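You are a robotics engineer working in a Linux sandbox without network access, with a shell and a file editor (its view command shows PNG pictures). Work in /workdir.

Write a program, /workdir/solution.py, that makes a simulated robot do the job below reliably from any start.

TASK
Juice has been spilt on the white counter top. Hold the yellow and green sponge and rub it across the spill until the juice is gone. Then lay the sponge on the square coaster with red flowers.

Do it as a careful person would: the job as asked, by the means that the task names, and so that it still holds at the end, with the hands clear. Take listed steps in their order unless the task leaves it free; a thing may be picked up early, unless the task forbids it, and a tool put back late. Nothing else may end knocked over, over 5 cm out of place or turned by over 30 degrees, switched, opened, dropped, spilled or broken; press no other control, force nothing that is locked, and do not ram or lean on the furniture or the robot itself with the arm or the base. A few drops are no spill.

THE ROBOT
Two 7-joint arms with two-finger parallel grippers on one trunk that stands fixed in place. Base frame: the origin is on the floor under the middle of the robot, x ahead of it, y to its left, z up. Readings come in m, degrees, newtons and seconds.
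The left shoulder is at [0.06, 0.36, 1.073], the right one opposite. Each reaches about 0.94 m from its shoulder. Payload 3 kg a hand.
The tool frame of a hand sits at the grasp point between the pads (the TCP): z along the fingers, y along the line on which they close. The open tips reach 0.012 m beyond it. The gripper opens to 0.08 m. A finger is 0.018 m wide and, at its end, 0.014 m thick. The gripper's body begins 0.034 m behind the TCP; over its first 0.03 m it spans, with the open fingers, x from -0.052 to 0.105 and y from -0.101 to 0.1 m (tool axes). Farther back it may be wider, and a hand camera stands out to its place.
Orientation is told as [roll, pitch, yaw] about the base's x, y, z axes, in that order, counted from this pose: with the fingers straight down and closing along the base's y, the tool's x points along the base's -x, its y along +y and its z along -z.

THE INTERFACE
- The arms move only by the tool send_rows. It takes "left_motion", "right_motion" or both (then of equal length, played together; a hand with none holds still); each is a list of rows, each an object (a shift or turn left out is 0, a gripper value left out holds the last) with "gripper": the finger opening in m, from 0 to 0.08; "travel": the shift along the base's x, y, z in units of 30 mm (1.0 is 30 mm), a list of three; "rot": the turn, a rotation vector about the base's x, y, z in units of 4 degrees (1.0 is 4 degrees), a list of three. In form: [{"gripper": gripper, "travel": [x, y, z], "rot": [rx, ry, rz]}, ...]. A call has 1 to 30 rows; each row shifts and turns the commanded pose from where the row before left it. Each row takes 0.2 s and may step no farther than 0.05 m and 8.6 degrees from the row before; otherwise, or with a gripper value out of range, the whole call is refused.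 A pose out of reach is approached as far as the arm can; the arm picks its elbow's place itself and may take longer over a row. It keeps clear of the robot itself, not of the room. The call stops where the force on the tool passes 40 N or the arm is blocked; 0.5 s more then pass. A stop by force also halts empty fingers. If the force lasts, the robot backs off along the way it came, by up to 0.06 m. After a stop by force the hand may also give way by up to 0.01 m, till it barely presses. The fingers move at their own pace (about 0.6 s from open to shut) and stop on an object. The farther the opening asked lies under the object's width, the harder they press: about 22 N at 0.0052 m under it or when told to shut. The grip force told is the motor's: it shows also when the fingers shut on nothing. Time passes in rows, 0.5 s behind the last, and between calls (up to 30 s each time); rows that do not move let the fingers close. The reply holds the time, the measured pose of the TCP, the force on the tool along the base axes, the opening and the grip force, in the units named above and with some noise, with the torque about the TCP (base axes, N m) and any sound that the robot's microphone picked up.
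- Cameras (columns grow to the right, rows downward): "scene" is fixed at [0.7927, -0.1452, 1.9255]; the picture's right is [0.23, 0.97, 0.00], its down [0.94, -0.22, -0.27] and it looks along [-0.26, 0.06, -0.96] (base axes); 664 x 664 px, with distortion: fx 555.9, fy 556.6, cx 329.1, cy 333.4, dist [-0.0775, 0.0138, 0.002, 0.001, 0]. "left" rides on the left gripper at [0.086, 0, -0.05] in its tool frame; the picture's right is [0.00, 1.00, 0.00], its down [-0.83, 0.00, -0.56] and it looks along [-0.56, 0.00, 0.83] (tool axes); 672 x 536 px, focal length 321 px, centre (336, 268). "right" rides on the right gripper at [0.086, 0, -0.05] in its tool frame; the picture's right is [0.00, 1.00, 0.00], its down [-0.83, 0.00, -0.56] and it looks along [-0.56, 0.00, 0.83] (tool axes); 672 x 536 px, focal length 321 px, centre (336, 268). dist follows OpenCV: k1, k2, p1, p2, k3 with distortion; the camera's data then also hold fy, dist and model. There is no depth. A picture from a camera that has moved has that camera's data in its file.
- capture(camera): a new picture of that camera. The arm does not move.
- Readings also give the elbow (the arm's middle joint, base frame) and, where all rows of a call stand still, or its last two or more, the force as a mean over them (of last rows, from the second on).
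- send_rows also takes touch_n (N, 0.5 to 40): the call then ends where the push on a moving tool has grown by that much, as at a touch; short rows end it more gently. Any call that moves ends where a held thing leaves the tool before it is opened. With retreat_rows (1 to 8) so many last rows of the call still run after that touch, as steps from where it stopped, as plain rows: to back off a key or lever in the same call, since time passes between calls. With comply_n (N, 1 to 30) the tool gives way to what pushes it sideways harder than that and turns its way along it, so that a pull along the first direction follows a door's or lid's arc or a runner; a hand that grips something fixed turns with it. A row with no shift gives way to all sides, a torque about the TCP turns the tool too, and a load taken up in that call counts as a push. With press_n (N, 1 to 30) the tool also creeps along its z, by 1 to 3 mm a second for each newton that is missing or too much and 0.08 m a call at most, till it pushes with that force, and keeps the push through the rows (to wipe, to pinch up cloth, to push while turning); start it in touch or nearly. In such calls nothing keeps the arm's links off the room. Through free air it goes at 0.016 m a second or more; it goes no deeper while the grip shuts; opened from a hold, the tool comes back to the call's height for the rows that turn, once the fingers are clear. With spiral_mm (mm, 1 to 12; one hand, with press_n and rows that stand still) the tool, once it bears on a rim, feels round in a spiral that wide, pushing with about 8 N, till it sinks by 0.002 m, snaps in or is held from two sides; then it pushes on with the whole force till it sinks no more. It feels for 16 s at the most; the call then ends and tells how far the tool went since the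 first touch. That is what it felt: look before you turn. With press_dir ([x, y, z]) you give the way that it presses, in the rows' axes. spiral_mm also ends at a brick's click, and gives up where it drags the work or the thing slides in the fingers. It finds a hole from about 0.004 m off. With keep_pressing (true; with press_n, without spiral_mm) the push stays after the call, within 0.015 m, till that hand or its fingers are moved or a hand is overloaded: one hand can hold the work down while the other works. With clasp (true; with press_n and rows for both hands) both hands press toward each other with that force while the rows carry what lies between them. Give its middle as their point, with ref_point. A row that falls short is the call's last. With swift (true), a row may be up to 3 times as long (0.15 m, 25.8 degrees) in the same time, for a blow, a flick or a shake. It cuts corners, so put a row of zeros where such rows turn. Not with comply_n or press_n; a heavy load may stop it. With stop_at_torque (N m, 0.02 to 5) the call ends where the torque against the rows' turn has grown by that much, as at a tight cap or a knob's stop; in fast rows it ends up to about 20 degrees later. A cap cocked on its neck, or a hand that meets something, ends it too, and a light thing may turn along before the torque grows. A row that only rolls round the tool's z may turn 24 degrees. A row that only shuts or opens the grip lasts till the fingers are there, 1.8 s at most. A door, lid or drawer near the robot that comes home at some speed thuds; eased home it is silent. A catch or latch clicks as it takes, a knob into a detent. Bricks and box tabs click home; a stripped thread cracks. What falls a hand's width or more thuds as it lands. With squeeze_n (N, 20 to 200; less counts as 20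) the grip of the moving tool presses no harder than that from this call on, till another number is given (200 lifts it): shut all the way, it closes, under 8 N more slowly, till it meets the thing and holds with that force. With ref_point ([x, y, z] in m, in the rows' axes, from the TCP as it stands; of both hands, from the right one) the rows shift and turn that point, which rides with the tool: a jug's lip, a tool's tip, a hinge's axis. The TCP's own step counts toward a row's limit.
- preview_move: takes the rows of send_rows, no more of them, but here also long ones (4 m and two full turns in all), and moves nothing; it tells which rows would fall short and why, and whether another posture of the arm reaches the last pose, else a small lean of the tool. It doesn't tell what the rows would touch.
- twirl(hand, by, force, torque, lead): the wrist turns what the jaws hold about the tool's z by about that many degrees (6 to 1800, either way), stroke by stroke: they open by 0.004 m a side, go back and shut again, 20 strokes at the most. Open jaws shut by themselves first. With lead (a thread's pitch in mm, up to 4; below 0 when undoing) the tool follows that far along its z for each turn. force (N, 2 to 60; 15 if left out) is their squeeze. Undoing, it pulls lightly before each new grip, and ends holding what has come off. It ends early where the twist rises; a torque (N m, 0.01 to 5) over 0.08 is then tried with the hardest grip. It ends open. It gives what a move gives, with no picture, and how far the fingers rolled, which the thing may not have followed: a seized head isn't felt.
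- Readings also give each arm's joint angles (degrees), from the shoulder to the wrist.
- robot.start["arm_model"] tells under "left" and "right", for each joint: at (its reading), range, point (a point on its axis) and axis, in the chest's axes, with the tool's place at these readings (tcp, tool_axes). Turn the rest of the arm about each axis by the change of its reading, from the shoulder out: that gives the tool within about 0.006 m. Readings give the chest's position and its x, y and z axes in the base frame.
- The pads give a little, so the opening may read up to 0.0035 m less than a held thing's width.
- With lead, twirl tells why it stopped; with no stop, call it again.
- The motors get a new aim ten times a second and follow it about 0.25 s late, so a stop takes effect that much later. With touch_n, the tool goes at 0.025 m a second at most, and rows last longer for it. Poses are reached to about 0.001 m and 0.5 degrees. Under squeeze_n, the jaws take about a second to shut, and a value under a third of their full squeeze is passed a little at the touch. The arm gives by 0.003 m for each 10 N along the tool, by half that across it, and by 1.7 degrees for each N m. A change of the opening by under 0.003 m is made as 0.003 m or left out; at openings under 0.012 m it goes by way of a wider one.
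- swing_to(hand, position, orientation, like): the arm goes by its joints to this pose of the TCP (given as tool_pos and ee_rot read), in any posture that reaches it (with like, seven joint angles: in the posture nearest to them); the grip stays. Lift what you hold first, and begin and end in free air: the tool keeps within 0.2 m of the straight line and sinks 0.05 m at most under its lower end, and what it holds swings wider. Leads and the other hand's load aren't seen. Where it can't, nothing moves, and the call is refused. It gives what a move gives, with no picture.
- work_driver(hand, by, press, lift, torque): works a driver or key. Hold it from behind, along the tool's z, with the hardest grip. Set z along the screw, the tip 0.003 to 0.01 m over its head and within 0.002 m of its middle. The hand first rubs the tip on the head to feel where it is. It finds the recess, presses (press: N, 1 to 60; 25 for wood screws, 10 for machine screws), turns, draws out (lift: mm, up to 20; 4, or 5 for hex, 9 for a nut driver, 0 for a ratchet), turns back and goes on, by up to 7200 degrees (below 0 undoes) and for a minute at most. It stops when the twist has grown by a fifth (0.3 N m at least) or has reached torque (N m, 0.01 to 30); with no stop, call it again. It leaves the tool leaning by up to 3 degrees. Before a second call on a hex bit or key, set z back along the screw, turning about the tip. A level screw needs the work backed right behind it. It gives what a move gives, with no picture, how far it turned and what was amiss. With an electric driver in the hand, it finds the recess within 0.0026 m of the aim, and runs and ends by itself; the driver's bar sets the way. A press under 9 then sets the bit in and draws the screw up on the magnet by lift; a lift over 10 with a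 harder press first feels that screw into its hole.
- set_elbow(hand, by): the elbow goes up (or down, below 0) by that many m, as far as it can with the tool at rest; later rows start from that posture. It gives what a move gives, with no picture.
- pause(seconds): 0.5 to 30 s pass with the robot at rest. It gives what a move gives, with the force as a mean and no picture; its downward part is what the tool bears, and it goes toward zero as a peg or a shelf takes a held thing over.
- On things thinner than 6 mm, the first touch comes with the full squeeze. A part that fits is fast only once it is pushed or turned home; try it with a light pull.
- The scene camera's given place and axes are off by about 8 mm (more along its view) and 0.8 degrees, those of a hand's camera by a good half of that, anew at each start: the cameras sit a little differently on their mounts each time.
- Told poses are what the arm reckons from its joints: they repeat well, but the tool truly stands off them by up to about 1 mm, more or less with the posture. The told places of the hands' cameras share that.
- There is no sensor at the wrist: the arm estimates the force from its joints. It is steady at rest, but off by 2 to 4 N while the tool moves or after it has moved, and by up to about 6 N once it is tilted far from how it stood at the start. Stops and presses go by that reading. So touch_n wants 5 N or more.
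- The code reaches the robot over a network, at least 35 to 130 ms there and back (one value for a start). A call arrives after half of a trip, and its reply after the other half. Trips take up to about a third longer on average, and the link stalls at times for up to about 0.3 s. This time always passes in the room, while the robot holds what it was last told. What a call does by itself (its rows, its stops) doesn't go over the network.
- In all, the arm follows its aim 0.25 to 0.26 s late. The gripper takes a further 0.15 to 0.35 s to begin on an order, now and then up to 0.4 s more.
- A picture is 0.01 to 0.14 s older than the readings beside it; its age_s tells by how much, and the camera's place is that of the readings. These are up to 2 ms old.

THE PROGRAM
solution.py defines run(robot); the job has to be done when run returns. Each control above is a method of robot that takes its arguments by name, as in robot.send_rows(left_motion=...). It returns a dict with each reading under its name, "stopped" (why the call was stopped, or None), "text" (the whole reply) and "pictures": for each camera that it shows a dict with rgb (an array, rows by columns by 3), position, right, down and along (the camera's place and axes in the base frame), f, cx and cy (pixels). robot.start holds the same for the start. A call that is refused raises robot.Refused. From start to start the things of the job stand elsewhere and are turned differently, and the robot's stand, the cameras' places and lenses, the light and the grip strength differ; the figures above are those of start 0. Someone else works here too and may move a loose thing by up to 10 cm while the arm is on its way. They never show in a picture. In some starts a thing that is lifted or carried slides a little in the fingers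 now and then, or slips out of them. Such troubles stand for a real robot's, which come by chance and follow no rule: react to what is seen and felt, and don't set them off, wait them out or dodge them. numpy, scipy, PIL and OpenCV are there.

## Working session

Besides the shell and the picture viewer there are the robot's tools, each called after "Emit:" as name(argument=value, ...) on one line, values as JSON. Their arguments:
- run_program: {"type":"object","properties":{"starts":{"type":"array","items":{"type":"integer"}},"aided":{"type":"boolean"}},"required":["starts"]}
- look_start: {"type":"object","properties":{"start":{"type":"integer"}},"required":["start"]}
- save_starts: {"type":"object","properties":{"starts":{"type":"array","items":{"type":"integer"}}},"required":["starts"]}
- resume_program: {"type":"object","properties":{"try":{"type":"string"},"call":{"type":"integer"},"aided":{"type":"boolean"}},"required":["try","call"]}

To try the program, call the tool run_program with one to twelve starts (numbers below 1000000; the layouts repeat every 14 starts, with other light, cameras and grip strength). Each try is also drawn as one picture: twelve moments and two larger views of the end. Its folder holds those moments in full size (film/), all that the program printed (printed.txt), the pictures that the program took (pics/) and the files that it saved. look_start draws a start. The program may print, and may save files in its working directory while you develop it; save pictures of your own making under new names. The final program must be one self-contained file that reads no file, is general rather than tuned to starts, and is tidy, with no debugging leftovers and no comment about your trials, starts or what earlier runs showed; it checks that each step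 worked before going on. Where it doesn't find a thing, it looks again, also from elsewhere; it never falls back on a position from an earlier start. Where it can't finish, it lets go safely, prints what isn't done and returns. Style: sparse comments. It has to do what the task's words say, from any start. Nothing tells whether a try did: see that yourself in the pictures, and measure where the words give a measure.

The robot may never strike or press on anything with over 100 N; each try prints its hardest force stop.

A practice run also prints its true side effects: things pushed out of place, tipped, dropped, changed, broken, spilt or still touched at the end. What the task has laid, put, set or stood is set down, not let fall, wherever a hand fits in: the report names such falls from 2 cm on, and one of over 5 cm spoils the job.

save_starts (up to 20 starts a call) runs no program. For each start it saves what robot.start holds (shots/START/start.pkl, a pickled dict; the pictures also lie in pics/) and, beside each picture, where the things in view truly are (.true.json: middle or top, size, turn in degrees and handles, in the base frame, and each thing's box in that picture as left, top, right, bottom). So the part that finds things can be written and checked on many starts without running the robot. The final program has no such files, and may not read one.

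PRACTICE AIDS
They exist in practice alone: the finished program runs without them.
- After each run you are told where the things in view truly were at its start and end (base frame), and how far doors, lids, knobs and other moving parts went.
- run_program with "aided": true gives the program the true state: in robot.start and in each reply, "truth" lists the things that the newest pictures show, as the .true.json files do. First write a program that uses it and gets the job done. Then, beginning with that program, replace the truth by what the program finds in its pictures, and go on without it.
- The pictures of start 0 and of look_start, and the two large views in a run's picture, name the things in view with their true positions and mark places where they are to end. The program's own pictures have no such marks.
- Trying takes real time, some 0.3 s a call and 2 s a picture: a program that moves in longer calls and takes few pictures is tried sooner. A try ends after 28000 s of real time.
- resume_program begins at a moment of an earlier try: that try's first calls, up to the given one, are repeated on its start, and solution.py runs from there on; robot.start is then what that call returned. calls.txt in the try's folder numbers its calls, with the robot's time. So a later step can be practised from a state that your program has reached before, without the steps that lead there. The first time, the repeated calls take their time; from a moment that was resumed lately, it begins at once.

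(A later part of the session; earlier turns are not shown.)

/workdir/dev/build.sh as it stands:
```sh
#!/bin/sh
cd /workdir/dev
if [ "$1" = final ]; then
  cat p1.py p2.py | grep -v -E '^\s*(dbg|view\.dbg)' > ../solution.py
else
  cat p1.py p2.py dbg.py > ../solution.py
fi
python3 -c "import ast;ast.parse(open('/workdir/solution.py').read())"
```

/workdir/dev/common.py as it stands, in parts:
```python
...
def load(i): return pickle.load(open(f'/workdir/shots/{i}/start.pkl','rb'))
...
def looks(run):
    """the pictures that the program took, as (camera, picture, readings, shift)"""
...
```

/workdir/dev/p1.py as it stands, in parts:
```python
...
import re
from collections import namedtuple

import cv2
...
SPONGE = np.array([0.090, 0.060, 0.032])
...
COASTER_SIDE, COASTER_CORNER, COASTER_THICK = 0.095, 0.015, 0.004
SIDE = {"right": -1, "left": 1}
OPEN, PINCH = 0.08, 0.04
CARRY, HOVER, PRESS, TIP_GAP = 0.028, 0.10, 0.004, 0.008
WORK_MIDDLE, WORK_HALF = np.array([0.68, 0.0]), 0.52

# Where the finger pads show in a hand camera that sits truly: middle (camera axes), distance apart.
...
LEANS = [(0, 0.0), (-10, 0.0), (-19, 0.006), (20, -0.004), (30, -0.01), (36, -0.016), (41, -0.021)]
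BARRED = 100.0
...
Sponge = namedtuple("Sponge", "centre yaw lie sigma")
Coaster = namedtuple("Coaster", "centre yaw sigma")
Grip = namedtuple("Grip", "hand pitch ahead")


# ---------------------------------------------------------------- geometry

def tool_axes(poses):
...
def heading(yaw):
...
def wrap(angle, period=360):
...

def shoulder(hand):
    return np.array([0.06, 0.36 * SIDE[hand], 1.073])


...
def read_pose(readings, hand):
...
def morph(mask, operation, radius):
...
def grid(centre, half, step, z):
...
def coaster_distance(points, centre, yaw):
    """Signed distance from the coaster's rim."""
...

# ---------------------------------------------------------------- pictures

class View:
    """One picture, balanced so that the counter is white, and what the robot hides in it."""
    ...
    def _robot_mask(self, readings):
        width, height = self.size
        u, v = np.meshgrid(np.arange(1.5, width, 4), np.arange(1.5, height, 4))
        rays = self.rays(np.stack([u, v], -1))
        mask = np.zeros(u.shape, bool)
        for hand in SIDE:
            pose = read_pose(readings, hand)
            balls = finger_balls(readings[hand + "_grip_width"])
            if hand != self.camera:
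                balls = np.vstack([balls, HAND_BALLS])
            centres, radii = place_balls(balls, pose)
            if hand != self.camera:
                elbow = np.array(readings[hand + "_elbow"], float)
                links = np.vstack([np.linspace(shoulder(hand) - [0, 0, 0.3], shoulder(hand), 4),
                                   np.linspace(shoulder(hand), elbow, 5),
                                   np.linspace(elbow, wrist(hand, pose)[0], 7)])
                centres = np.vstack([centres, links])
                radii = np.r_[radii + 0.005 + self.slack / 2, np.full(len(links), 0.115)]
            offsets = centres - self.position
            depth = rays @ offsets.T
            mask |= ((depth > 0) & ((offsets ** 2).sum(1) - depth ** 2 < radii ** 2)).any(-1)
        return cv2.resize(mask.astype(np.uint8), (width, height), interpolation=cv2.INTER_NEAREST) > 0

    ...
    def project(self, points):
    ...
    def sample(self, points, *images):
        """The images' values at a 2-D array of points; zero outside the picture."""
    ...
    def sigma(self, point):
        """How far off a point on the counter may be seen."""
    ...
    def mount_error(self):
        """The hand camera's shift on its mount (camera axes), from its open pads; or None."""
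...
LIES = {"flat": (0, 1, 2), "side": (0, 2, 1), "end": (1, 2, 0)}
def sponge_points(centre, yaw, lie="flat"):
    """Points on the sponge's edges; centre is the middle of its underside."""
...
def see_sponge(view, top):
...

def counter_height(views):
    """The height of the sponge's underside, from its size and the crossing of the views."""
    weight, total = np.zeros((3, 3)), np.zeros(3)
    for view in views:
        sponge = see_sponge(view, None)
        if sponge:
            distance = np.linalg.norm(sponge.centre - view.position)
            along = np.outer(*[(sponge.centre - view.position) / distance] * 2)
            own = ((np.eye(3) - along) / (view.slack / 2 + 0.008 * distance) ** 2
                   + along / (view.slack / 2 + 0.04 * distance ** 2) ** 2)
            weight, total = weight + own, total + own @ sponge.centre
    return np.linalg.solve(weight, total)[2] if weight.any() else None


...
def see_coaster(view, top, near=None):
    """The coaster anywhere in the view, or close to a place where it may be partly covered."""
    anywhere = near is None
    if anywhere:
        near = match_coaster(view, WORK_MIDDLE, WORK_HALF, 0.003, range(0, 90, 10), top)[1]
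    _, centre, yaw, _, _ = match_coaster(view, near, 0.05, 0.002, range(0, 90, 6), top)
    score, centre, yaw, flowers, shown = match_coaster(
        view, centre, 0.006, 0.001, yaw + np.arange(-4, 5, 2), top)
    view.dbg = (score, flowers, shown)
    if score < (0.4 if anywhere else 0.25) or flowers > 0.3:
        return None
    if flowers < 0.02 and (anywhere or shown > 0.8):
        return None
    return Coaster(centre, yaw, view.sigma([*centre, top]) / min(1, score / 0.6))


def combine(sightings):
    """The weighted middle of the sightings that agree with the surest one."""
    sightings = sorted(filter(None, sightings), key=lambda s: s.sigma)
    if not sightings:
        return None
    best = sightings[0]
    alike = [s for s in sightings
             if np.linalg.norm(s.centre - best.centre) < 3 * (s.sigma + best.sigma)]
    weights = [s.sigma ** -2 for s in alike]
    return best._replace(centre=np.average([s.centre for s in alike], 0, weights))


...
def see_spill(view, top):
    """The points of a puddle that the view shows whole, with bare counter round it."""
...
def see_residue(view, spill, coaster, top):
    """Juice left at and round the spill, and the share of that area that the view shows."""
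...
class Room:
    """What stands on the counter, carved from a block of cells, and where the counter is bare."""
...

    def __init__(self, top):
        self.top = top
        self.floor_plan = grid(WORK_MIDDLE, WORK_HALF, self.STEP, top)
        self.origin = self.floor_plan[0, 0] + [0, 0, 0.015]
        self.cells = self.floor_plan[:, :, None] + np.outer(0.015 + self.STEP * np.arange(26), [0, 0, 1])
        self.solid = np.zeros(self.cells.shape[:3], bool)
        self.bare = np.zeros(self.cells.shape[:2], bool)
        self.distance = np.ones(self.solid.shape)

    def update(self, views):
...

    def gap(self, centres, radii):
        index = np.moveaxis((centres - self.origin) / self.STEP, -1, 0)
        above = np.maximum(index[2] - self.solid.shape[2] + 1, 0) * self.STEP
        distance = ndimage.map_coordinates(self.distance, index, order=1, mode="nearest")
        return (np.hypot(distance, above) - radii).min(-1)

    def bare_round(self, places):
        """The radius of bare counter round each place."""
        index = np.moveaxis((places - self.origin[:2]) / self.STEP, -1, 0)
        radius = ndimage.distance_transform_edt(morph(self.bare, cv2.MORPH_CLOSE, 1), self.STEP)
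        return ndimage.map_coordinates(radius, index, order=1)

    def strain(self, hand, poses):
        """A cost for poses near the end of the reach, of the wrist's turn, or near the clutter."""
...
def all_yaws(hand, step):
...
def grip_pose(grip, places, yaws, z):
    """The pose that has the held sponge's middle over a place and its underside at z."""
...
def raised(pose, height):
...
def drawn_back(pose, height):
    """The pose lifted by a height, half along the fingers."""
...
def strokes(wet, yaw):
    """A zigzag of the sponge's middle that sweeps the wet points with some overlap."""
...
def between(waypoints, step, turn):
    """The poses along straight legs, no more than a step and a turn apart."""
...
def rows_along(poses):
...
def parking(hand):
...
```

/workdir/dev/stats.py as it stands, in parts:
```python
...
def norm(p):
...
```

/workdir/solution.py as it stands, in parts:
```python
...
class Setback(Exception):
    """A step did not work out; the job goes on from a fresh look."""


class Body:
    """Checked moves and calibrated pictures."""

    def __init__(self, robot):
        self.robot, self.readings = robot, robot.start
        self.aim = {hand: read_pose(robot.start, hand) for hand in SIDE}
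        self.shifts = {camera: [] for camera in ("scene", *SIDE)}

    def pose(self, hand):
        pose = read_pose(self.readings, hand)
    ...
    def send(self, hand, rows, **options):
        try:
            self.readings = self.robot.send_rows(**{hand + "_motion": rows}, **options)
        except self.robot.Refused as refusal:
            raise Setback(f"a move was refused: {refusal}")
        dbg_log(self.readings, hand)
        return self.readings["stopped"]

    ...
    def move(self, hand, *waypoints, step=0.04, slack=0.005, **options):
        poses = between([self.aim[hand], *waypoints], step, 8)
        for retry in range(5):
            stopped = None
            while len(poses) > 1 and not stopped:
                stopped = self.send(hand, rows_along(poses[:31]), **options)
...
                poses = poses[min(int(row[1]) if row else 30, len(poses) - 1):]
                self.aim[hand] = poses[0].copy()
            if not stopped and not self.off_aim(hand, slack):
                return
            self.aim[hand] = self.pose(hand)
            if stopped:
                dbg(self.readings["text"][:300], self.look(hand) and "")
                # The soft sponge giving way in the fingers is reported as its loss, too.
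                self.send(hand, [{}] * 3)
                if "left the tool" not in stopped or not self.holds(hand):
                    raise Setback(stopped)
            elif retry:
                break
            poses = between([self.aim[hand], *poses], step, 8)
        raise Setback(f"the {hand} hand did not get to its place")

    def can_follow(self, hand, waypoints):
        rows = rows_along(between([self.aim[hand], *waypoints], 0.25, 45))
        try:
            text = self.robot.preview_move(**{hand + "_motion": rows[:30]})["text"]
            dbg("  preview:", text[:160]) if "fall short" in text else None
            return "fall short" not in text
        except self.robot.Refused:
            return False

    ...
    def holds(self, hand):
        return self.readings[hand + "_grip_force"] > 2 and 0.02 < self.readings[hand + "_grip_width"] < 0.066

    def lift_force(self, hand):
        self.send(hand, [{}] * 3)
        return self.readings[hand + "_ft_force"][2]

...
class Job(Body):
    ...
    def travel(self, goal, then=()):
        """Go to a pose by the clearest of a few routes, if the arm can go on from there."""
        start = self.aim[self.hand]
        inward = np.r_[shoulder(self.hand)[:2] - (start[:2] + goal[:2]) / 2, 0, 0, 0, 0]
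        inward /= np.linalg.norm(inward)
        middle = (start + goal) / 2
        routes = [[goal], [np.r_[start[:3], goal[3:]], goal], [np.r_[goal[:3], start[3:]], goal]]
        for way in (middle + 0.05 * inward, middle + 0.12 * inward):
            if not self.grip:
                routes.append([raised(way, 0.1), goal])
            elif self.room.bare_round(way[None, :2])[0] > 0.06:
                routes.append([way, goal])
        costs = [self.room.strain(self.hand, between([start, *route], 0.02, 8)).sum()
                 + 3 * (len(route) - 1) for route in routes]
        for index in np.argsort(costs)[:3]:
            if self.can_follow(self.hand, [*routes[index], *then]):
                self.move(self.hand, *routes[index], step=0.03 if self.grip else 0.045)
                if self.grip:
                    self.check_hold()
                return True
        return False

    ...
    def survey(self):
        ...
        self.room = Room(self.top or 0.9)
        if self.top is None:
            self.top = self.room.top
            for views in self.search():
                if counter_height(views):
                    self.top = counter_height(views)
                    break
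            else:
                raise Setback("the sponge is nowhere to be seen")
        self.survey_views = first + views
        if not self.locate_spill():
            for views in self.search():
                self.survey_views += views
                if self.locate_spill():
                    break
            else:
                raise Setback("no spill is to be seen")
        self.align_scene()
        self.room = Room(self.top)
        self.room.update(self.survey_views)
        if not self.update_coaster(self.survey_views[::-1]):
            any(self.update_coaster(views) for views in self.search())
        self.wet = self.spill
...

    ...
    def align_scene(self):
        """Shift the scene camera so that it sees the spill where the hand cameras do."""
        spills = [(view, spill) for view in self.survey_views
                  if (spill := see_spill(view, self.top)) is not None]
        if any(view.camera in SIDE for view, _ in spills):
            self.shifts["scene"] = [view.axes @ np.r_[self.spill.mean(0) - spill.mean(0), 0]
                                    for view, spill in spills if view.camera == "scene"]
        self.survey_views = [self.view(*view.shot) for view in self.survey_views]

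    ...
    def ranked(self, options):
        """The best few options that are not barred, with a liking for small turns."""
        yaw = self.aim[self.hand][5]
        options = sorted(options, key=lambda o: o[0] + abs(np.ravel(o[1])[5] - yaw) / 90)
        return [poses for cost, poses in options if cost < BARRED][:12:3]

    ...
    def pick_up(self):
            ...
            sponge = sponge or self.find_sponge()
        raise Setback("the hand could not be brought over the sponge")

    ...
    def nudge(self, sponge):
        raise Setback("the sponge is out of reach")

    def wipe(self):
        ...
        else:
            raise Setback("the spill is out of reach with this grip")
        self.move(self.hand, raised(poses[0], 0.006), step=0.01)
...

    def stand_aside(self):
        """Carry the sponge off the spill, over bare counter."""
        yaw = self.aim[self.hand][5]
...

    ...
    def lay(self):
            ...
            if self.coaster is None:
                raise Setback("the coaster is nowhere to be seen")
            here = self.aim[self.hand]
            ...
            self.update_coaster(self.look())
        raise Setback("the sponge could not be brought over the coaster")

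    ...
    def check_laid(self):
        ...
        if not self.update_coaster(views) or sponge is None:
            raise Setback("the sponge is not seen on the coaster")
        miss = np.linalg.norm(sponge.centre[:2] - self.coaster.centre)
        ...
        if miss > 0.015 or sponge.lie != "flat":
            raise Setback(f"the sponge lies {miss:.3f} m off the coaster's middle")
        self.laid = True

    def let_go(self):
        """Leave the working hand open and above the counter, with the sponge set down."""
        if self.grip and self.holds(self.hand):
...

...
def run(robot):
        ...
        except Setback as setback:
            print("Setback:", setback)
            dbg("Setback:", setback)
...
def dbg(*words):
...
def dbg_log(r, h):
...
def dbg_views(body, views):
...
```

```bash
cd /workdir/dev; cp p1.py p1_v1.py; cp p2.py p2_v1.py; python3 - <<'EOF'
s=open('p1.py').read()
s=s.replace("from collections import namedtuple\n","from collections import Counter, namedtuple\n")
s=s.replace('''def counter_height(views):''','''def sponge_overlap(view, centre, yaw):
    """How well the picture agrees with the sponge being at a pose, from 0 to 1."""
    outline = cv2.convexHull(np.rint(view.project(sponge_points(centre, yaw))).astype(np.int32))
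    expected = cv2.fillConvexPoly(np.zeros(view.sponge.shape, np.uint8), outline, 1)
    near = (cv2.dilate(expected, np.ones((81, 81), np.uint8)) > 0) & ~view.hidden
    expected = (expected > 0) & near
    seen = ndimage.binary_propagation(view.sponge & expected, mask=view.sponge_or_like) & near
    return (seen & expected).sum() / max((seen | expected).sum(), 1)


def counter_height(views):''')
s=s.replace('''Coaster = namedtuple("Coaster", "centre yaw sigma")''','''Coaster = namedtuple("Coaster", "centre yaw sigma score")''')
s=s.replace("if score < (0.4 if anywhere else 0.25) or flowers > 0.3:","if score < (0.4 if anywhere else 0.17) or flowers > 0.3:")
s=s.replace("view.sigma([*centre, top]) / min(1, score / 0.6))","view.sigma([*centre, top]) / min(1, score / 0.6), score)")
open('p1.py','w').write(s)
EOF
cat > p2.py <<'EOF'


# ---------------------------------------------------------------- the robot

class Setback(Exception):
    """A step did not work out; the job goes on from a fresh look."""


class Body:
    """Checked moves and calibrated pictures."""

    def __init__(self, robot):
        self.robot, self.readings = robot, robot.start
        self.aim = {hand: read_pose(robot.start, hand) for hand in SIDE}
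        self.shifts = {camera: [] for camera in ("scene", *SIDE)}

    def pose(self, hand):
        pose = read_pose(self.readings, hand)
        pose[5] = self.aim[hand][5] + wrap(pose[5] - self.aim[hand][5])
        return pose

    def send(self, hand, rows, **options):
        try:
            self.readings = self.robot.send_rows(**{hand + "_motion": rows}, **options)
        except self.robot.Refused as refusal:
            raise Setback(f"a move was refused: {refusal}") from refusal
        dbg_log(self.readings, hand)
        return self.readings["stopped"]

    def follow(self, hand, poses, **options):
        """Run along close poses. Returns why it stopped, or None, and the poses still ahead."""
        stopped = None
        while len(poses) > 1 and not stopped:
            stopped = self.send(hand, rows_along(poses[:31]), **options)
            row = re.search(r"row (\d+)", stopped or "")
            poses = poses[min(int(row[1]) if row else 30, len(poses) - 1):]
            self.aim[hand] = poses[0].copy()
        if stopped:
            self.aim[hand] = self.pose(hand)
        return stopped, poses

    def move(self, hand, *waypoints, step=0.04, slack=0.005, **options):
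        corrected = False
        for _ in range(6):
            stopped, waypoints = self.follow(hand, between([self.aim[hand], *waypoints], step, 8), **options)
            if stopped:
                dbg(self.readings["text"][:300], self.look(hand) and "")
                # The fingers sinking into the soft sponge is reported as its loss, too.
                self.settle(hand)
                if "left the tool" not in stopped or not self.holds(hand):
                    raise Setback(stopped)
                continue
            error = self.pose(hand) - self.aim[hand]
            if np.linalg.norm(error[:3]) < slack and np.abs(error[3:]).max() < 3:
                return
            self.aim[hand] = self.pose(hand)
            if corrected:
                break
            corrected = True
        raise Setback(f"the {hand} hand did not get to its place")

    def can_follow(self, hand, waypoints):
        rows = rows_along(between([self.aim[hand], *waypoints], 0.25, 45))
        try:
            text = self.robot.preview_move(**{hand + "_motion": rows[:30]})["text"]
        except self.robot.Refused:
            return False
        dbg("  preview:", text[:160]) if "fall short" in text else None
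        return "fall short" not in text

    def settle(self, hand):
        """Stand still for a moment. Returns the upward force on the tool."""
        self.send(hand, [{}] * 3)
        return self.readings[hand + "_ft_force"][2]

    def set_fingers(self, hand, opening):
        if self.send(hand, [{"gripper": opening}] + [{}] * 3):
            self.aim[hand] = self.pose(hand)
            self.send(hand, [{"gripper": opening}] + [{}] * 3)

    def holds(self, hand):
        return self.readings[hand + "_grip_force"] > 2 and 0.02 < self.readings[hand + "_grip_width"] < 0.066

    def view(self, camera, picture, readings):
        shifts = self.shifts[camera]
        view = View(camera, picture, readings, np.median(shifts, 0) if shifts else None)
        if camera in SIDE and len(shifts) < 5 and readings[camera + "_grip_width"] > OPEN - 0.001:
            shift = view.mount_error()
            if shift is not None:
                shifts.append(shift)
                view = View(camera, picture, readings, np.median(shifts, 0))
        return view

    def look(self, *cameras):
        views = [self.view(c, self.robot.capture(camera=c)["pictures"][c], self.readings)
                 for c in cameras or self.shifts]
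        dbg_views(self, views)
        return views


# ---------------------------------------------------------------- the job

class Job(Body):
    def __init__(self, robot):
        super().__init__(robot)
        self.hand, self.grip = "right", None
        self.penalty = Counter()
        self.top, self.top_measured = None, False
        self.room = self.spill = self.wet = self.coaster = None
        self.survey_views = []
        self.passes = 0
        self.laid = False

    @property
    def here(self):
        return self.aim[self.hand]

    @property
    def to_wipe(self):
        return self.wet is not None and self.passes < MOST_PASSES

    # ---- getting about

    def travel(self, goal, then=()):
        """Go to a pose by the clearest of a few routes, if the arm can go on from there."""
        start = self.here
        middle = (start + goal) / 2
        inward = np.r_[unit(shoulder(self.hand)[:2] - middle[:2]), 0, 0, 0, 0]
        routes = [[goal], [np.r_[start[:3], goal[3:]], goal], [np.r_[goal[:3], start[3:]], goal]]
        for way in (middle + 0.05 * inward, middle + 0.12 * inward):
            if not self.grip:
                routes.append([raised(way, 0.1), goal])
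            elif self.room.bare_round(way[None, :2])[0] > 0.06:
                routes.append([way, goal])
        costs = [self.room.strain(self.hand, between([start, *route], 0.02, 8)).sum()
                 + 3 * (len(route) - 1) for route in routes]
        for index in np.argsort(costs)[:3]:
            if self.can_follow(self.hand, [*routes[index], *then]):
                dbg("  route", index, np.round(costs, 1))
                self.move(self.hand, *routes[index], step=0.03 if self.grip else 0.045)
                if self.grip:
                    self.check_hold()
                return True
        return False

    def rise(self, clearance=HOVER + 0.02):
        missing = self.top + clearance - self.here[2]
        if missing > 0.01:
            self.move(self.hand, drawn_back(self.here, missing), step=0.025)

    def park(self, hand):
        if np.abs(self.aim[hand] - parking(hand)).max() > 0.02:
            rise = np.clip(parking(hand)[2] - 0.16 - self.aim[hand][2], 0.01, 0.15)
            self.move(hand, drawn_back(self.aim[hand], rise), parking(hand), step=0.045, slack=0.01)

    def use(self, hand):
        if hand != self.hand:
            self.park(self.hand)
            self.hand = hand

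    def look_down_on(self, place, distance=0.27):
        """Bring the working hand's camera over a place. Returns its view in a list, if it got there."""
        poses = np.array([[0, 0, 0, 0, pitch, yaw] for pitch in (0, 25) for yaw in all_yaws(self.hand, 15)])
        target = np.array([0.086, 0, -0.05]) + distance * np.array([-0.45, 0, 0.89])
        poses[:, :3] = np.r_[place[:2], self.top] - tool_axes(poses) @ target
        costs = self.room.strain(self.hand, poses) + np.abs(poses[:, 5] - self.here[5]) / 60
        for index in np.argsort(costs)[:3]:
            if costs[index] < BARRED and self.travel(poses[index]):
                return self.look(self.hand)
        return []

    def search(self, likely=None):
        """Fresh sets of views, each from somewhere else. The hands have to be empty."""
        yield self.look() if likely is None else self.look_down_on(likely) + self.look("scene")
        for hand in SIDE:
            self.park(hand)
        yield self.look()
        for hand, side in SIDE.items():
            for offset in ((0.15, 0.25 * side), (0.1, 0), (-0.2, -0.1 * side)):
                self.use(hand)
                yield self.look_down_on(WORK_MIDDLE + offset, 0.42) + self.look("scene")

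    # ---- finding things

    def survey(self):
        self.top, self.room = self.top or USUAL_TOP, self.room or Room(USUAL_TOP)
        self.survey_views = [self.view(c, p, self.robot.start) for c, p in self.robot.start["pictures"].items()]
        for hand in SIDE:
            self.park(hand)
        top = counter_height(self.survey_views)
        for views in self.search():
            self.survey_views += views
            top = counter_height(views) or top
            self.top = top or self.top
            self.room = Room(self.top)
            self.room.update(self.survey_views)
            if top and self.locate_spill():
                break
        else:
            raise Setback("no spill is to be seen" if top else "the sponge is nowhere to be seen")
        self.align_scene()
        self.room = Room(self.top)
        self.room.update(self.survey_views)
        self.update_coaster(views)
        dbg("survey", self.top, self.spill.mean(0), len(self.spill), self.coaster)

    def spills(self):
        return [(view, spill) for view in self.survey_views if (spill := see_spill(view, self.top)) is not None]

    def locate_spill(self):
        found = self.spills()
        if found:
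            whole = 0.85 * np.median([len(spill) for _, spill in found])
            self.spill = self.wet = min((f for f in found if len(f[1]) >= whole),
                                        key=lambda f: f[0].sigma([*f[1].mean(0), self.top]))[1]
        return bool(found)

    def align_scene(self):
        """Shift the scene camera so that it sees the spill where the hand cameras do."""
        found = self.spills()
        if any(view.camera in SIDE for view, _ in found):
            self.shifts["scene"] = [view.axes @ np.r_[self.spill.mean(0) - spill.mean(0), 0]
                                    for view, spill in found if view.camera == "scene"]
        self.survey_views = [self.view(*view.shot) for view in self.survey_views]

    def update_coaster(self, views):
        """Follow the coaster, which may have been moved. Returns each view's sighting."""
        found = [see_coaster(view, self.top) for view in views]
        near = combine(found) or self.coaster
        if near:
            found = [f or see_coaster(view, self.top, near.centre) for f, view in zip(found, views)]
            found = [f if f and (f.score > 0.3 or agree(f, near)) else None for f in found]
        dbg("  coaster", [(v.camera, f and np.round(f.centre, 3).tolist(), f and round(f.sigma, 4), np.round(v.dbg, 2).tolist()) for f, v in zip(found, views)])
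        seen = combine(found)
        if seen and self.coaster and agree(seen, self.coaster):
            seen = combine([seen, self.coaster._replace(sigma=1.3 * self.coaster.sigma)])
        self.coaster = seen or self.coaster
        return found

    def find_coaster(self):
        if not any(any(self.update_coaster(views)) for views in self.search()):
            raise Setback("the coaster is nowhere to be seen")

    def sponge_in(self, view):
        sponge = see_sponge(view, self.top)
        if sponge and self.coaster and coaster_distance(sponge.centre, *self.coaster[:2]) < 0:
            return see_sponge(view, self.top + COASTER_THICK)
        return sponge

    def find_sponge(self):
        self.rise()
        for views in self.search():
            sponge = combine(map(self.sponge_in, views))
            if sponge:
                return sponge
        raise Setback("the sponge is nowhere to be seen")

    def sponge_from_close(self):
        """The sponge in the hand's camera. The first such look also fixes the counter's height."""
        view, = self.look(self.hand)
        if not self.top_measured and view.position[2] - self.top < 0.26:
            sponge = see_sponge(view, None)
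            if sponge and abs(sponge.centre[2] - self.top) < 0.04:
                self.top, self.top_measured = sponge.centre[2], True
                self.survey_views = [self.view(*v.shot) for v in self.survey_views]
                self.locate_spill()
                dbg("top", self.top, self.spill.mean(0))
        sponge = self.sponge_in(view)
        dbg("  close", sponge)
        return sponge

    def judge_spill(self, views):
        """Note what is still wet. Returns whether the views settle that."""
        seen = [see_residue(view, self.spill, self.coaster, self.top) for view in views]
        dbg("  residue", [(v.camera, len(w), round(s, 2)) for v, (w, s) in zip(views, seen)])
        left = [wet for wet, shown in seen if len(wet) >= 12 and shown > 0.3]
        self.wet = np.vstack(left) if left else None
        return bool(left) or any(shown > 0.95 for _, shown in seen)

    # ---- choosing poses

    def wipe_options(self, grip):
        """The cost and the poses of the strokes, for each yaw."""
        options = []
        for yaw in all_yaws(grip.hand, 10):
            places = strokes(self.wet, yaw)
            poses = grip_pose(grip, places, yaw, self.top)
            cost = self.room.strain(grip.hand, poses).max()
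            if self.coaster:
                swept = sponge_points([0, 0, 0], yaw)[None, :, :2] + places[:, None]
                gap = coaster_distance(swept, *self.coaster[:2]).min()
                cost += min(max(0.012 - gap, 0) / 0.01, 3) ** 2
            options.append((cost, poses))
        return options

    def lay_options(self, grip, place, z, square_to=None):
        yaws = all_yaws(grip.hand, 5)
        options = []
        for short in (0, 0.006):
            poses = grip_pose(grip, place + short * unit(shoulder(grip.hand)[:2] - place), yaws, z)
            costs = self.room.strain(grip.hand, poses) + 300 * short
            if square_to is not None:
                costs += (wrap(yaws - square_to, 90) / 35) ** 2
            options += zip(costs, poses)
        return options

    def coaster_options(self, grip):
        return self.lay_options(grip, self.coaster.centre, self.top + COASTER_THICK, self.coaster.yaw)

    def ranked(self, options):
        """The best few options that are not barred, with a liking for small turns."""
        options = sorted(options, key=lambda o: o[0] + abs(np.ravel(o[1])[5] - self.here[5]) / 90)
        return [poses for cost, poses in options if cost < BARRED][:12:3]

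    def grip_cost(self, grip):
        """How badly a grip serves the steps that are still to come."""
        cost = abs(grip.pitch) / 25 + 0.5 * (grip.pitch > 0) + (grip.hand != self.hand) + self.penalty[grip]
        if self.to_wipe:
            cost += min(30, *(cost for cost, _ in self.wipe_options(grip)))
        if self.coaster:
            cost += min(10 if self.to_wipe else 50, *(cost for cost, _ in self.coaster_options(grip)))
        return cost

    def grasp_options(self, sponge):
        """Grips and grasp poses, best first."""
        options = []
        for grip in GRIPS if sponge.lie == "flat" else ():
            later = self.grip_cost(grip)
            for skew in (0, -9, 9):
                yaws = wrap(sponge.yaw, 180) + skew + HALF_TURNS
                poses = grip_pose(grip, sponge.centre, yaws, sponge.centre[2])
                costs = self.room.strain(grip.hand, poses) + abs(skew) / 6
                poised = np.abs(poses[:, 4:] - self.aim[grip.hand][4:]).max(1) < (3 if skew else 6)
                options += [(cost + later - 4 * near, grip, pose)
                            for cost, near, pose in zip(costs, poised, poses) if cost < BARRED]
        options.sort(key=lambda o: o[0])
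        dbg("  options", [(round(c, 1), g.hand, g.pitch, round(p[5])) for c, g, p in options[:4]])
        return [option[1:] for option in options]

    def nudge_options(self, sponge):
        """Hands, and from where to where the fingertips draw the sponge, best first."""
        if sponge.lie == "flat":
            moves = np.array([(*far * heading(way), turn) for far in (0.02, 0.045, 0.07, 0.095)
                              for way in range(0, 360, 20) for turn in (-30, 0, 30)])
        else:
            moves = np.array([(*0.045 * heading(sponge.yaw + way), 0) for way in (-90, 90)])
        goals = sponge.centre[:2] + moves[:, :2]
        worth = (np.linalg.norm(moves[:, :2], axis=1) / 0.03 + np.abs(moves[:, 2]) / 30
                 + 600 * np.maximum(0.06 - self.room.bare_round(goals), 0))
        if sponge.lie == "flat":
            yaws = wrap(sponge.yaw, 180) + moves[:, 2:] + HALF_TURNS
            worth += np.min([self.room.strain(g.hand, grip_pose(g, goals[:, None], yaws, self.top)).min(1)
                             for g in GRIPS], 0)
        z = sponge.centre[2] + SPONGE[LIES[sponge.lie][2]] - TIP_GAP
        options = []
        for grip in GRIPS:
            tips, yaws = grip._replace(ahead=0.0), all_yaws(grip.hand, 10)
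            starts = grip_pose(tips, sponge.centre, yaws, z)
            ends = starts + np.c_[moves[:, :2], np.zeros((len(moves), 3)), moves[:, 2]][:, None]
            first = self.room.strain(grip.hand, starts) + (grip.hand != self.hand) + abs(grip.pitch) / 40
            for i in np.argsort(worth)[:12]:
                last = self.room.strain(grip.hand, ends[i])
                j = np.argmin(first + last)
                if max(first[j], last[j]) < BARRED:
                    options.append((worth[i] + first[j] + last[j], grip.hand, starts[j], ends[i, j]))
        options.sort(key=lambda o: o[0])
        dbg("  nudges", [(round(c, 1), h, a, b) for c, h, a, b in options[:2]])
        return [option[1:] for option in options]

    # ---- the steps

    def press_down(self, pose, depths, force):
        """Sink from just over a pose till the push is felt. Returns the depth."""
        self.move(self.hand, raised(pose, 0.006), step=0.01)
        free = self.settle(self.hand)
        for depth in depths:
            self.move(self.hand, raised(pose, -depth), step=0.004, slack=0.008)
            if self.settle(self.hand) - free > force:
                break
        return depth

    def nudge(self, hand, start, end):
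        """Draw the sponge along under the fingertips, to where it can be gripped or to lay it flat."""
        self.set_fingers(hand, 0.024)
        depth = self.press_down(start, (0.003, 0.005, 0.007), 3)
        self.move(hand, raised(end, -depth), step=0.008, slack=0.01)
        self.move(hand, raised(end, 0.03), step=0.01)
        self.set_fingers(hand, OPEN)

    def hover(self, sponge, grasps):
        """Go over the sponge, set for a grasp or else for a nudge. Returns that nudge."""
        self.rise()
        for grip, pose in grasps[:6]:
            self.use(grip.hand)
            if self.travel(drawn_back(pose, HOVER), [pose]):
                return None
        for hand, start, end in self.nudge_options(sponge)[:6]:
            self.use(hand)
            if self.travel(drawn_back(start, HOVER - 0.02), [start, end]):
                return hand, start, end
        raise Setback("the sponge is out of reach")

    def pick_up(self):
        sponge, close = self.find_sponge(), False
        for _ in range(8):
            grasps = self.grasp_options(sponge)
            if close and grasps and grasps[0][0].hand == self.hand:
                grip, pose = grasps[0]
                height = self.here[2] - pose[2]
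                offset = self.here - drawn_back(pose, height)
                aside, turn = np.linalg.norm(offset[:2]), np.abs(offset[3:]).max()
                if height < HOVER / 2 and aside < 0.008 and turn < 5:
                    return self.close_on(grip, pose)
                if aside < 0.03 and turn < 15 and self.can_follow(self.hand, [pose]):
                    self.move(self.hand, drawn_back(pose, 0.038), step=0.025)
                    seen = self.sponge_from_close()
                    sponge, close = seen or self.find_sponge(), seen is not None
                    continue
            nudge = self.hover(sponge, grasps)
            seen = self.sponge_from_close()
            if nudge and seen and np.linalg.norm(seen.centre - sponge.centre) < 0.005:
                self.nudge(*nudge)
                self.rise()
                seen = self.sponge_from_close()
            sponge, close = seen or self.find_sponge(), seen is not None
        raise Setback("the hand could not be brought over the sponge")

    def close_on(self, grip, pose):
        self.laid = False
        self.move(self.hand, drawn_back(pose, 0.03), step=0.02)
        self.move(self.hand, pose, step=0.005, touch_n=9)
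        self.set_fingers(self.hand, PINCH)
        self.grip = grip
        self.check_hold()
        self.move(self.hand, raised(pose, CARRY), step=0.012)
        self.check_hold()

    def under_sponge(self):
        """Where the middle of the held sponge's underside should be."""
        return (self.here - grip_pose(self.grip, (0, 0), self.here[5], 0))[:3]

    def check_hold(self):
        if not self.holds(self.hand):
            raise Setback("the sponge is not in the fingers")
        overlap = sponge_overlap(*self.look(self.hand), self.under_sponge(), self.here[5])
        dbg("  overlap", round(overlap, 2))
        if overlap < 0.62:
            raise Setback("the sponge sits badly in the fingers")

    def wipe(self):
        for poses in self.ranked(self.wipe_options(self.grip)):
            if self.travel(raised(poses[0], CARRY), poses):
                break
        else:
            self.penalty[self.grip] += 20
            raise Setback("the spill is out of reach with this grip")
        depth = self.press_down(poses[0], (0.004, 0.0055, 0.007), 3)
        there = raised(poses, -depth)
        self.move(self.hand, *there[1:], *there[-2::-1], step=0.015, slack=0.008)
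        self.move(self.hand, raised(poses[0], CARRY), step=0.012)
        self.passes += 1
        self.check_hold()
        self.stand_aside()
        views = self.look()
        self.update_coaster(views)
        self.judge_spill(views)

    def stand_aside(self):
        """Carry the sponge off the spill, over bare counter."""
        middle, ways = self.spill.mean(0), heading(np.arange(0, 360, 15))
        places = middle + ways * (np.ptp(self.spill, axis=0).max() / 2 + 0.10)
        poses = grip_pose(self.grip, places, self.here[5], self.top + CARRY)
        costs = (self.room.strain(self.hand, poses) - 2 * ways @ (shoulder(self.hand)[:2] - middle)
                 + 200 * np.maximum(0.06 - self.room.bare_round(places), 0))
        self.travel(poses[np.argmin(costs)])

    def set_down(self, pose):
        self.move(self.hand, raised(pose, 0.012), step=0.01)
        self.follow(self.hand, between([self.here, raised(pose, -0.001)], 0.004, 8), touch_n=9)
        self.grip = None
        self.set_fingers(self.hand, OPEN)
        self.rise()

    def lay(self):
        """Carry the sponge to the coaster, with a look at it on the way and over it."""
        for _ in range(6):
            for pose in self.ranked(self.coaster_options(self.grip)) if self.coaster else ():
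                way, goal = pose[:2] - self.here[:2], raised(pose, CARRY - COASTER_THICK)
                if np.linalg.norm(way) < 0.012 and abs(pose[5] - self.here[5]) < 11:
                    self.move(self.hand, goal, step=0.01)
                    self.set_down(pose)
                    self.laid = True
                    return
                halfway = np.linalg.norm(way) > 0.13
                goal[:2] -= 0.085 * unit(way) * halfway
                if self.travel(goal, [pose]):
                    break
            else:
                self.penalty[self.grip] += 20 * bool(self.coaster)
                return self.put_aside()
            if not any(self.update_coaster(self.look())) and halfway:
                self.coaster = None
        raise Setback("the sponge could not be brought over the coaster")

    def put_aside(self):
        """Set the sponge down on the wiped place, to look round or take it anew."""
        for pose in self.ranked(self.lay_options(self.grip, self.spill.mean(0), self.top)):
            if self.travel(raised(pose, CARRY), [pose]):
                return self.set_down(pose)
        raise Setback("the sponge has to be taken anew")

    def check_laid(self):
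        self.laid = False
        for views in self.search(self.coaster.centre):
            pairs = [(coaster, sponge) for view, coaster in zip(views, self.update_coaster(views))
                     if coaster and (sponge := self.sponge_in(view))]
            if pairs:
                coaster, sponge = min(pairs, key=lambda pair: pair[0].sigma)
                miss = np.linalg.norm(sponge.centre[:2] - coaster.centre)
                dbg("laid", sponge, coaster, miss)
                if miss > 0.015 or sponge.lie != "flat":
                    raise Setback(f"the sponge lies {miss:.3f} m off the coaster's middle")
                self.laid = True
                return
        raise Setback("the sponge is not seen on the coaster")

    def let_go(self):
        """Leave the working hand open and above the counter, with the sponge set down."""
        if self.grip and self.holds(self.hand):
            under = self.under_sponge()
            on_coaster = bool(self.coaster) and coaster_distance(under, *self.coaster[:2]) < 0.02
            self.set_down(raised(self.here, self.top + COASTER_THICK * on_coaster - under[2]))
        self.grip = None
        self.set_fingers(self.hand, OPEN)
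        if self.top:
            self.rise()

    def advance(self):
        """Do the next open step. Returns whether there is nothing more to do."""
        if self.spill is None:
            self.survey()
        elif self.laid and not self.to_wipe:
            self.check_laid()
            any(self.judge_spill(views) for views in self.search(self.spill.mean(0)))
            return not self.to_wipe
        elif self.grip:
            self.wipe() if self.to_wipe else self.lay()
        elif self.coaster or self.to_wipe:
            self.pick_up()
        else:
            self.find_coaster()
        return False

    def undone(self):
        return [step for step, done in (
            ("the juice is not wiped away", self.spill is not None and self.wet is None),
            ("the sponge is not on the coaster", self.laid)) if not done]


def run(robot):
    job = Job(robot)
    setbacks, troubled = 0, False
    try:
        for _ in range(40):
            try:
                if troubled:
                    job.let_go()
                    troubled = False
                if job.advance():
                    break
            except Setback as setback:
                print("Setback:", setback)
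                dbg("Setback:", setback)
                setbacks, troubled = setbacks + 1, True
                if setbacks > MOST_SETBACKS:
                    break
    finally:
        try:
            job.let_go()
            job.park(job.hand)
        except Setback as setback:
            print("The hand is not clear:", setback)
        print("Not done: " + " and ".join(job.undone()) + "." if job.undone() else "Done.")
EOF
python3 - <<'EOF'
s=open('/workdir/dev/p1.py').read()
s=s.replace("CARRY, HOVER, PRESS, TIP_GAP = 0.028, 0.10, 0.004, 0.008\nWORK_MIDDLE, WORK_HALF = np.array([0.68, 0.0]), 0.52\n",
"CARRY, HOVER, TIP_GAP = 0.028, 0.10, 0.008\nWORK_MIDDLE, WORK_HALF, USUAL_TOP = np.array([0.68, 0.0]), 0.52, 0.9\nMOST_PASSES, MOST_SETBACKS = 6, 9\n")
s=s.replace('''Grip = namedtuple("Grip", "hand pitch ahead")
''','''Grip = namedtuple("Grip", "hand pitch ahead")

GRIPS = [Grip(hand, *lean) for hand in SIDE for lean in LEANS]
HALF_TURNS = np.array([-360, -180, 0, 180, 360])
''')
s=s.replace('''def shoulder(hand):''','''def unit(vector):
    return vector / max(np.linalg.norm(vector), 1e-9)


def shoulder(hand):''')
s=s.replace('''def combine(sightings):''','''def agree(a, b):
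    return np.linalg.norm(a.centre - b.centre) < 2.5 * max(a.sigma, b.sigma)


def combine(sightings):''')
s=s.replace('''    alike = [s for s in sightings
             if np.linalg.norm(s.centre - best.centre) < 3 * (s.sigma + best.sigma)]
''','''    alike = [s for s in sightings if agree(s, best)]
''')
open('/workdir/dev/p1.py','w').write(s)
EOF
sh build.sh; python3 -m pyflakes ../solution.py 2>&1 | head
```

```text
python3.13: No module named pyflakes
```

```bash
cd /workdir/dev; python3 - <<'EOF'
s=open('p2.py').read()
s=s.replace('''            self.top = top or self.top
            self.room = Room(self.top)
            self.room.update(self.survey_views)
            if top and self.locate_spill():
                break
''','''            self.top = top or self.top
            if top and self.locate_spill():
                break
            self.room = Room(self.top, self.survey_views)
''')
s=s.replace('''        self.room = Room(self.top)
        self.room.update(self.survey_views)
        self.update_coaster(views)''','''        self.room = Room(self.top, self.survey_views)
        self.update_coaster(views)''')
s=s.replace('''        self.top, self.room = self.top or USUAL_TOP, self.room or Room(USUAL_TOP)
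''','')
s=s.replace('''        self.top, self.top_measured = None, False
''','''        self.top, self.top_measured = USUAL_TOP, False
''')
s=s.replace('''        if self.top:
            self.rise()
''','''        self.rise()
''')
s=s.replace("if not self.top_measured and view.position[2] - self.top < 0.26:","if not (self.top_measured or self.passes) and view.position[2] - self.top < 0.26:")
s=s.replace('''                poised = np.abs(poses[:, 4:] - self.aim[grip.hand][4:]).max(1) < (3 if skew else 6)
''','''                poised = (np.abs(poses - self.aim[grip.hand]) < [0.1, 0.1, 0.15, 3, 3, 4.5]).all(1)
''')
s=s.replace('''                halfway = np.linalg.norm(way) > 0.13
                goal[:2] -= 0.085 * unit(way) * halfway
''','''                if np.linalg.norm(way) > 0.13:
                    goal[:2] -= 0.085 * unit(way)
''')
s=s.replace('''            if not any(self.update_coaster(self.look())) and halfway:
                self.coaster = None
''','''            self.update_coaster(self.look())
''')
i=s.index('    def undone(self):')
s=s[:i]+'''    def work(self):
        setbacks, troubled = 0, False
        for _ in range(MOST_STEPS):
            try:
                if troubled:
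                    self.let_go()
                    troubled = False
                if self.advance():
                    return
            except Setback as setback:
                print("Setback:", setback)
                dbg("Setback:", setback)
                setbacks, troubled = setbacks + 1, True
                if setbacks == MOST_SETBACKS:
                    return

    def withdraw(self):
        if not self.laid:
            self.let_go()
        self.park(self.hand)

    def undone(self):
        return [step for step, done in (
            ("the juice is not wiped away", self.spill is not None and self.wet is None),
            ("the sponge is not on the coaster", self.laid)) if not done]


def run(robot):
    job = Job(robot)
    for part in (job.work, job.withdraw):
        try:
            part()
        except Exception as error:
            print(f"Broke off: {error!r}")
            dbg(__import__("traceback").format_exc())
    print(f"Not done: {' and '.join(job.undone())}." if job.undone() else "Done.")
'''
open('p2.py','w').write(s)
s=open('p1.py').read()
s=s.replace("MOST_PASSES, MOST_SETBACKS = 6, 9","MOST_PASSES, MOST_SETBACKS, MOST_STEPS = 6, 10, 40")
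old=s[s.index('    def __init__(self, top):\n        self.top = top\n        self.floor_plan'):s.index('    def gap(self, centres')]
new='''    def __init__(self, top, views):
        plan = grid(WORK_MIDDLE, WORK_HALF, self.STEP, top)
        cells = plan[:, :, None] + np.outer(0.015 + self.STEP * np.arange(26), [0, 0, 1])
        self.origin = cells[0, 0, 0]
        votes, free = np.zeros(cells.shape[:3]), np.zeros(cells.shape[:3], bool)
        bare, warm = np.zeros((2, *plan.shape[:2]), bool)
        for view in views:
            clutter = view.clutter(top)
            clear = ~clutter & ~view.hidden
            seen = view.sample(cells.reshape(len(cells), -1, 3), clutter, clear)
            votes += seen[0].reshape(votes.shape)
            free |= seen[1].reshape(votes.shape)
            tinted = cv2.GaussianBlur(view.red - view.blue, (0, 0), 2) > 0.06
            tinted &= ~morph(view.sponge, cv2.MORPH_DILATE, 8)
            seen = view.sample(plan, (view.bare | view.sponge) & clear, tinted & clear)
            bare, warm = bare | seen[0], warm | seen[1]
        solid = (votes >= 2) & ~free
        self.distance = ndimage.distance_transform_edt(~solid, self.STEP) if solid.any() else np.ones(solid.shape)
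        self.bare_radius = ndimage.distance_transform_edt(morph(bare & ~warm, cv2.MORPH_CLOSE, 1), self.STEP)

'''
s=s.replace(old,new)
s=s.replace("self.solid.shape[2]","self.distance.shape[2]")
s=s.replace('''        radius = ndimage.distance_transform_edt(morph(self.bare, cv2.MORPH_CLOSE, 1), self.STEP)
        return ndimage.map_coordinates(radius, index, order=1)''','''        return ndimage.map_coordinates(self.bare_radius, index, order=1)''')
open('p1.py','w').write(s)
EOF
sh build.sh
cat > t6.py <<'EOF'
import sys,time
from common import *
from p1 import *
ims=[]
for run in sys.argv[1:]:
    n=int(run.split('start')[1]); L=looks(run)
    d=load(n) if n<54 else None
    vs=[View(*l) for l in L[:3]]
    sh={l[0]:l[3] for l in L[3:6]}
    vs=[View(c,p,r,sh[c]) for c,p,r,_ in L[:3]]+[View(c,d['pictures'][c],d,sh[c]) for c in sh]
    t=time.time(); room=Room(0.91,vs); print(time.time()-t)
    solid=room.distance==0
    h=(solid*np.arange(1,27)).max(2)[::-1,::-1]
    bg=top(L[0][1] | {'position':vs[0].position},0.91,0.002,0.155,1.205,-0.525,0.525)[...,::-1]
    H=cv2.resize(cv2.applyColorMap((h*9).astype(np.uint8),cv2.COLORMAP_JET),bg.shape[1::-1],interpolation=0)
    m=cv2.resize((h>0).astype(np.uint8),bg.shape[1::-1],interpolation=0)>0
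    im=bg.copy(); im[m]=(0.45*bg[m]+0.55*H[m]).astype(np.uint8)
    b=cv2.resize(room.bare_radius[::-1,::-1],bg.shape[1::-1])
    for lv,col in ((0.005,(0,0,0)),(0.06,(0,150,0))):
        cv2.drawContours(im,cv2.findContours((b>lv).astype(np.uint8),cv2.RETR_LIST,cv2.CHAIN_APPROX_NONE)[0],-1,col,1)
    ims.append(im)
ims+= [ims[0]*0]*(-len(ims)%3)
cv2.imwrite('/tmp/m.png',np.vstack([np.hstack(ims[i:i+3]) for i in range(0,len(ims),3)]))
EOF
python3 t6.py 008_start0 008_start1 008_start2 008_start5 008_start7 008_start13
```

```text
0.4367513656616211
0.4754009246826172
0.4686565399169922
0.4546825885772705
0.7486193180084229
0.38577795028686523
```

View /tmp/m.png

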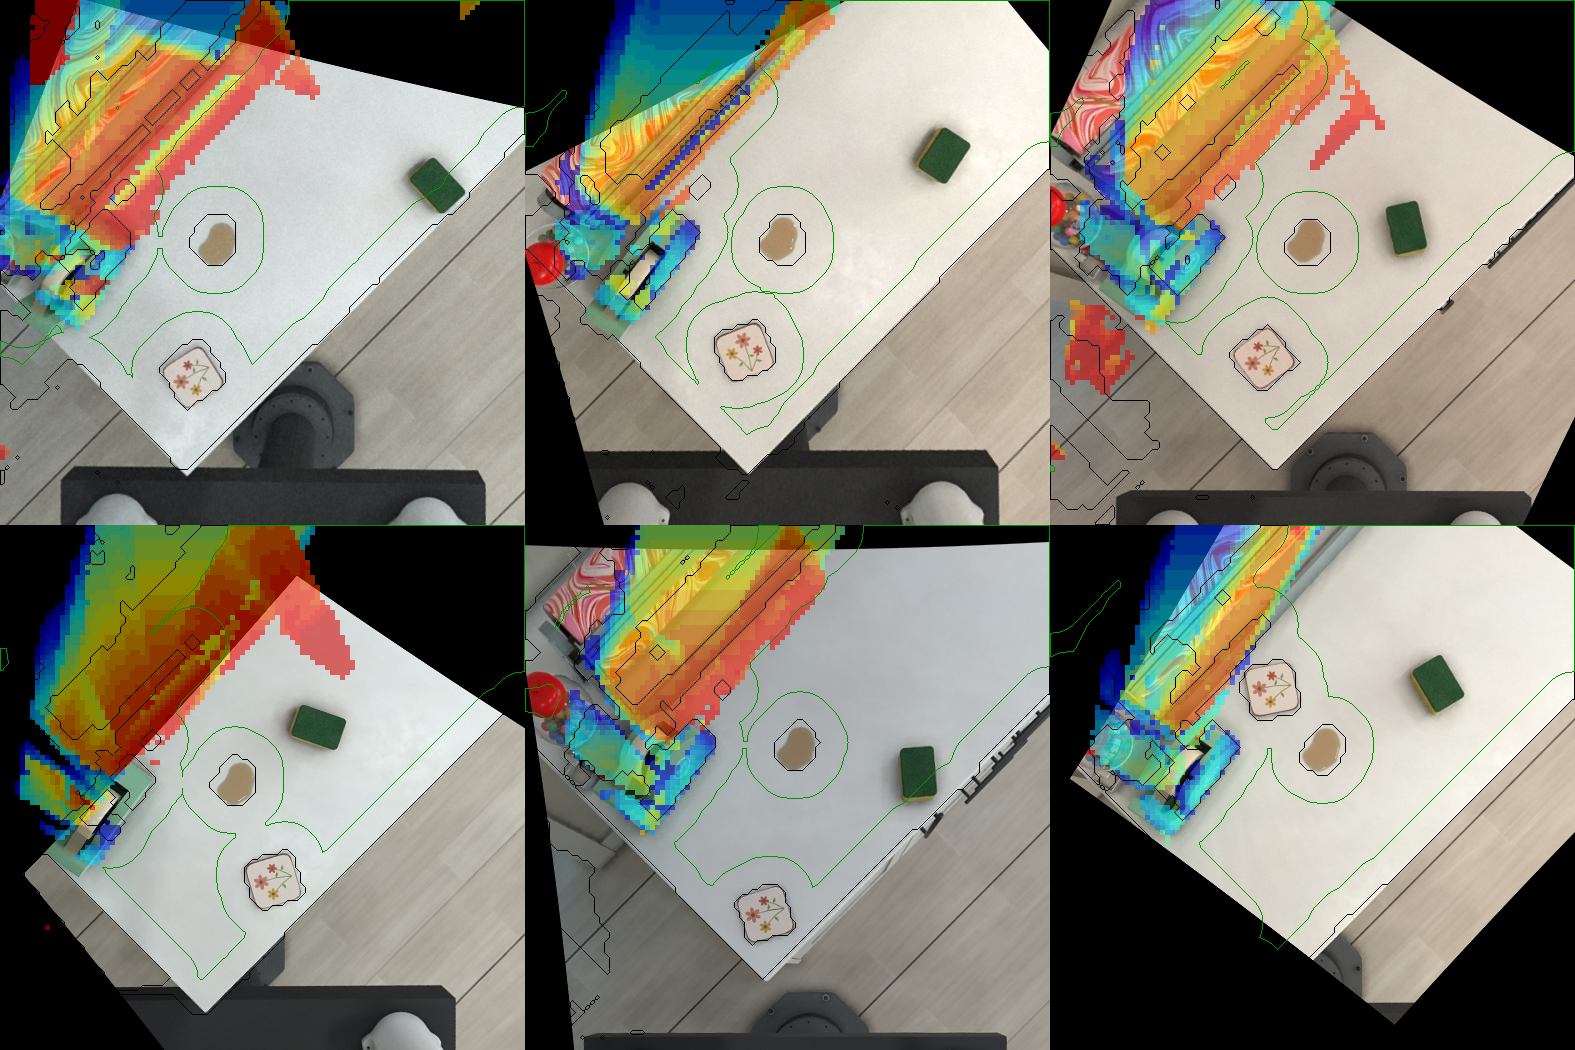

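```bash
cd /workdir/dev; cat > t7.py <<'EOF'
import sys,time
from common import *
from p1 import *
run=sys.argv[1]
n=int(run.split('start')[1]); L=looks(run); d=load(n)
sh={l[0]:l[3] for l in L[3:6]}
vs=[View(c,p,r,sh[c]) for c,p,r,_ in L[:3]]+[View(c,d['pictures'][c],d,sh[c]) for c in sh]
ims=[]
for v in vs:
    im=np.array(v.shot[1]['rgb'])[...,::-1].copy()
    for m,col in ((v.clutter(0.91),(0,0,255)),(v.hidden,(255,0,0))):
        cv2.drawContours(im,cv2.findContours(m.astype(np.uint8),cv2.RETR_LIST,cv2.CHAIN_APPROX_NONE)[0],-1,col,2)
    ims.append(cv2.resize(im,(500,420)))
cv2.imwrite('/tmp/m.png',np.vstack([np.hstack(ims[i:i+3]) for i in range(0,len(ims),3)]))
EOF
python3 t7.py 008_start5
```

```text
(no output)
```

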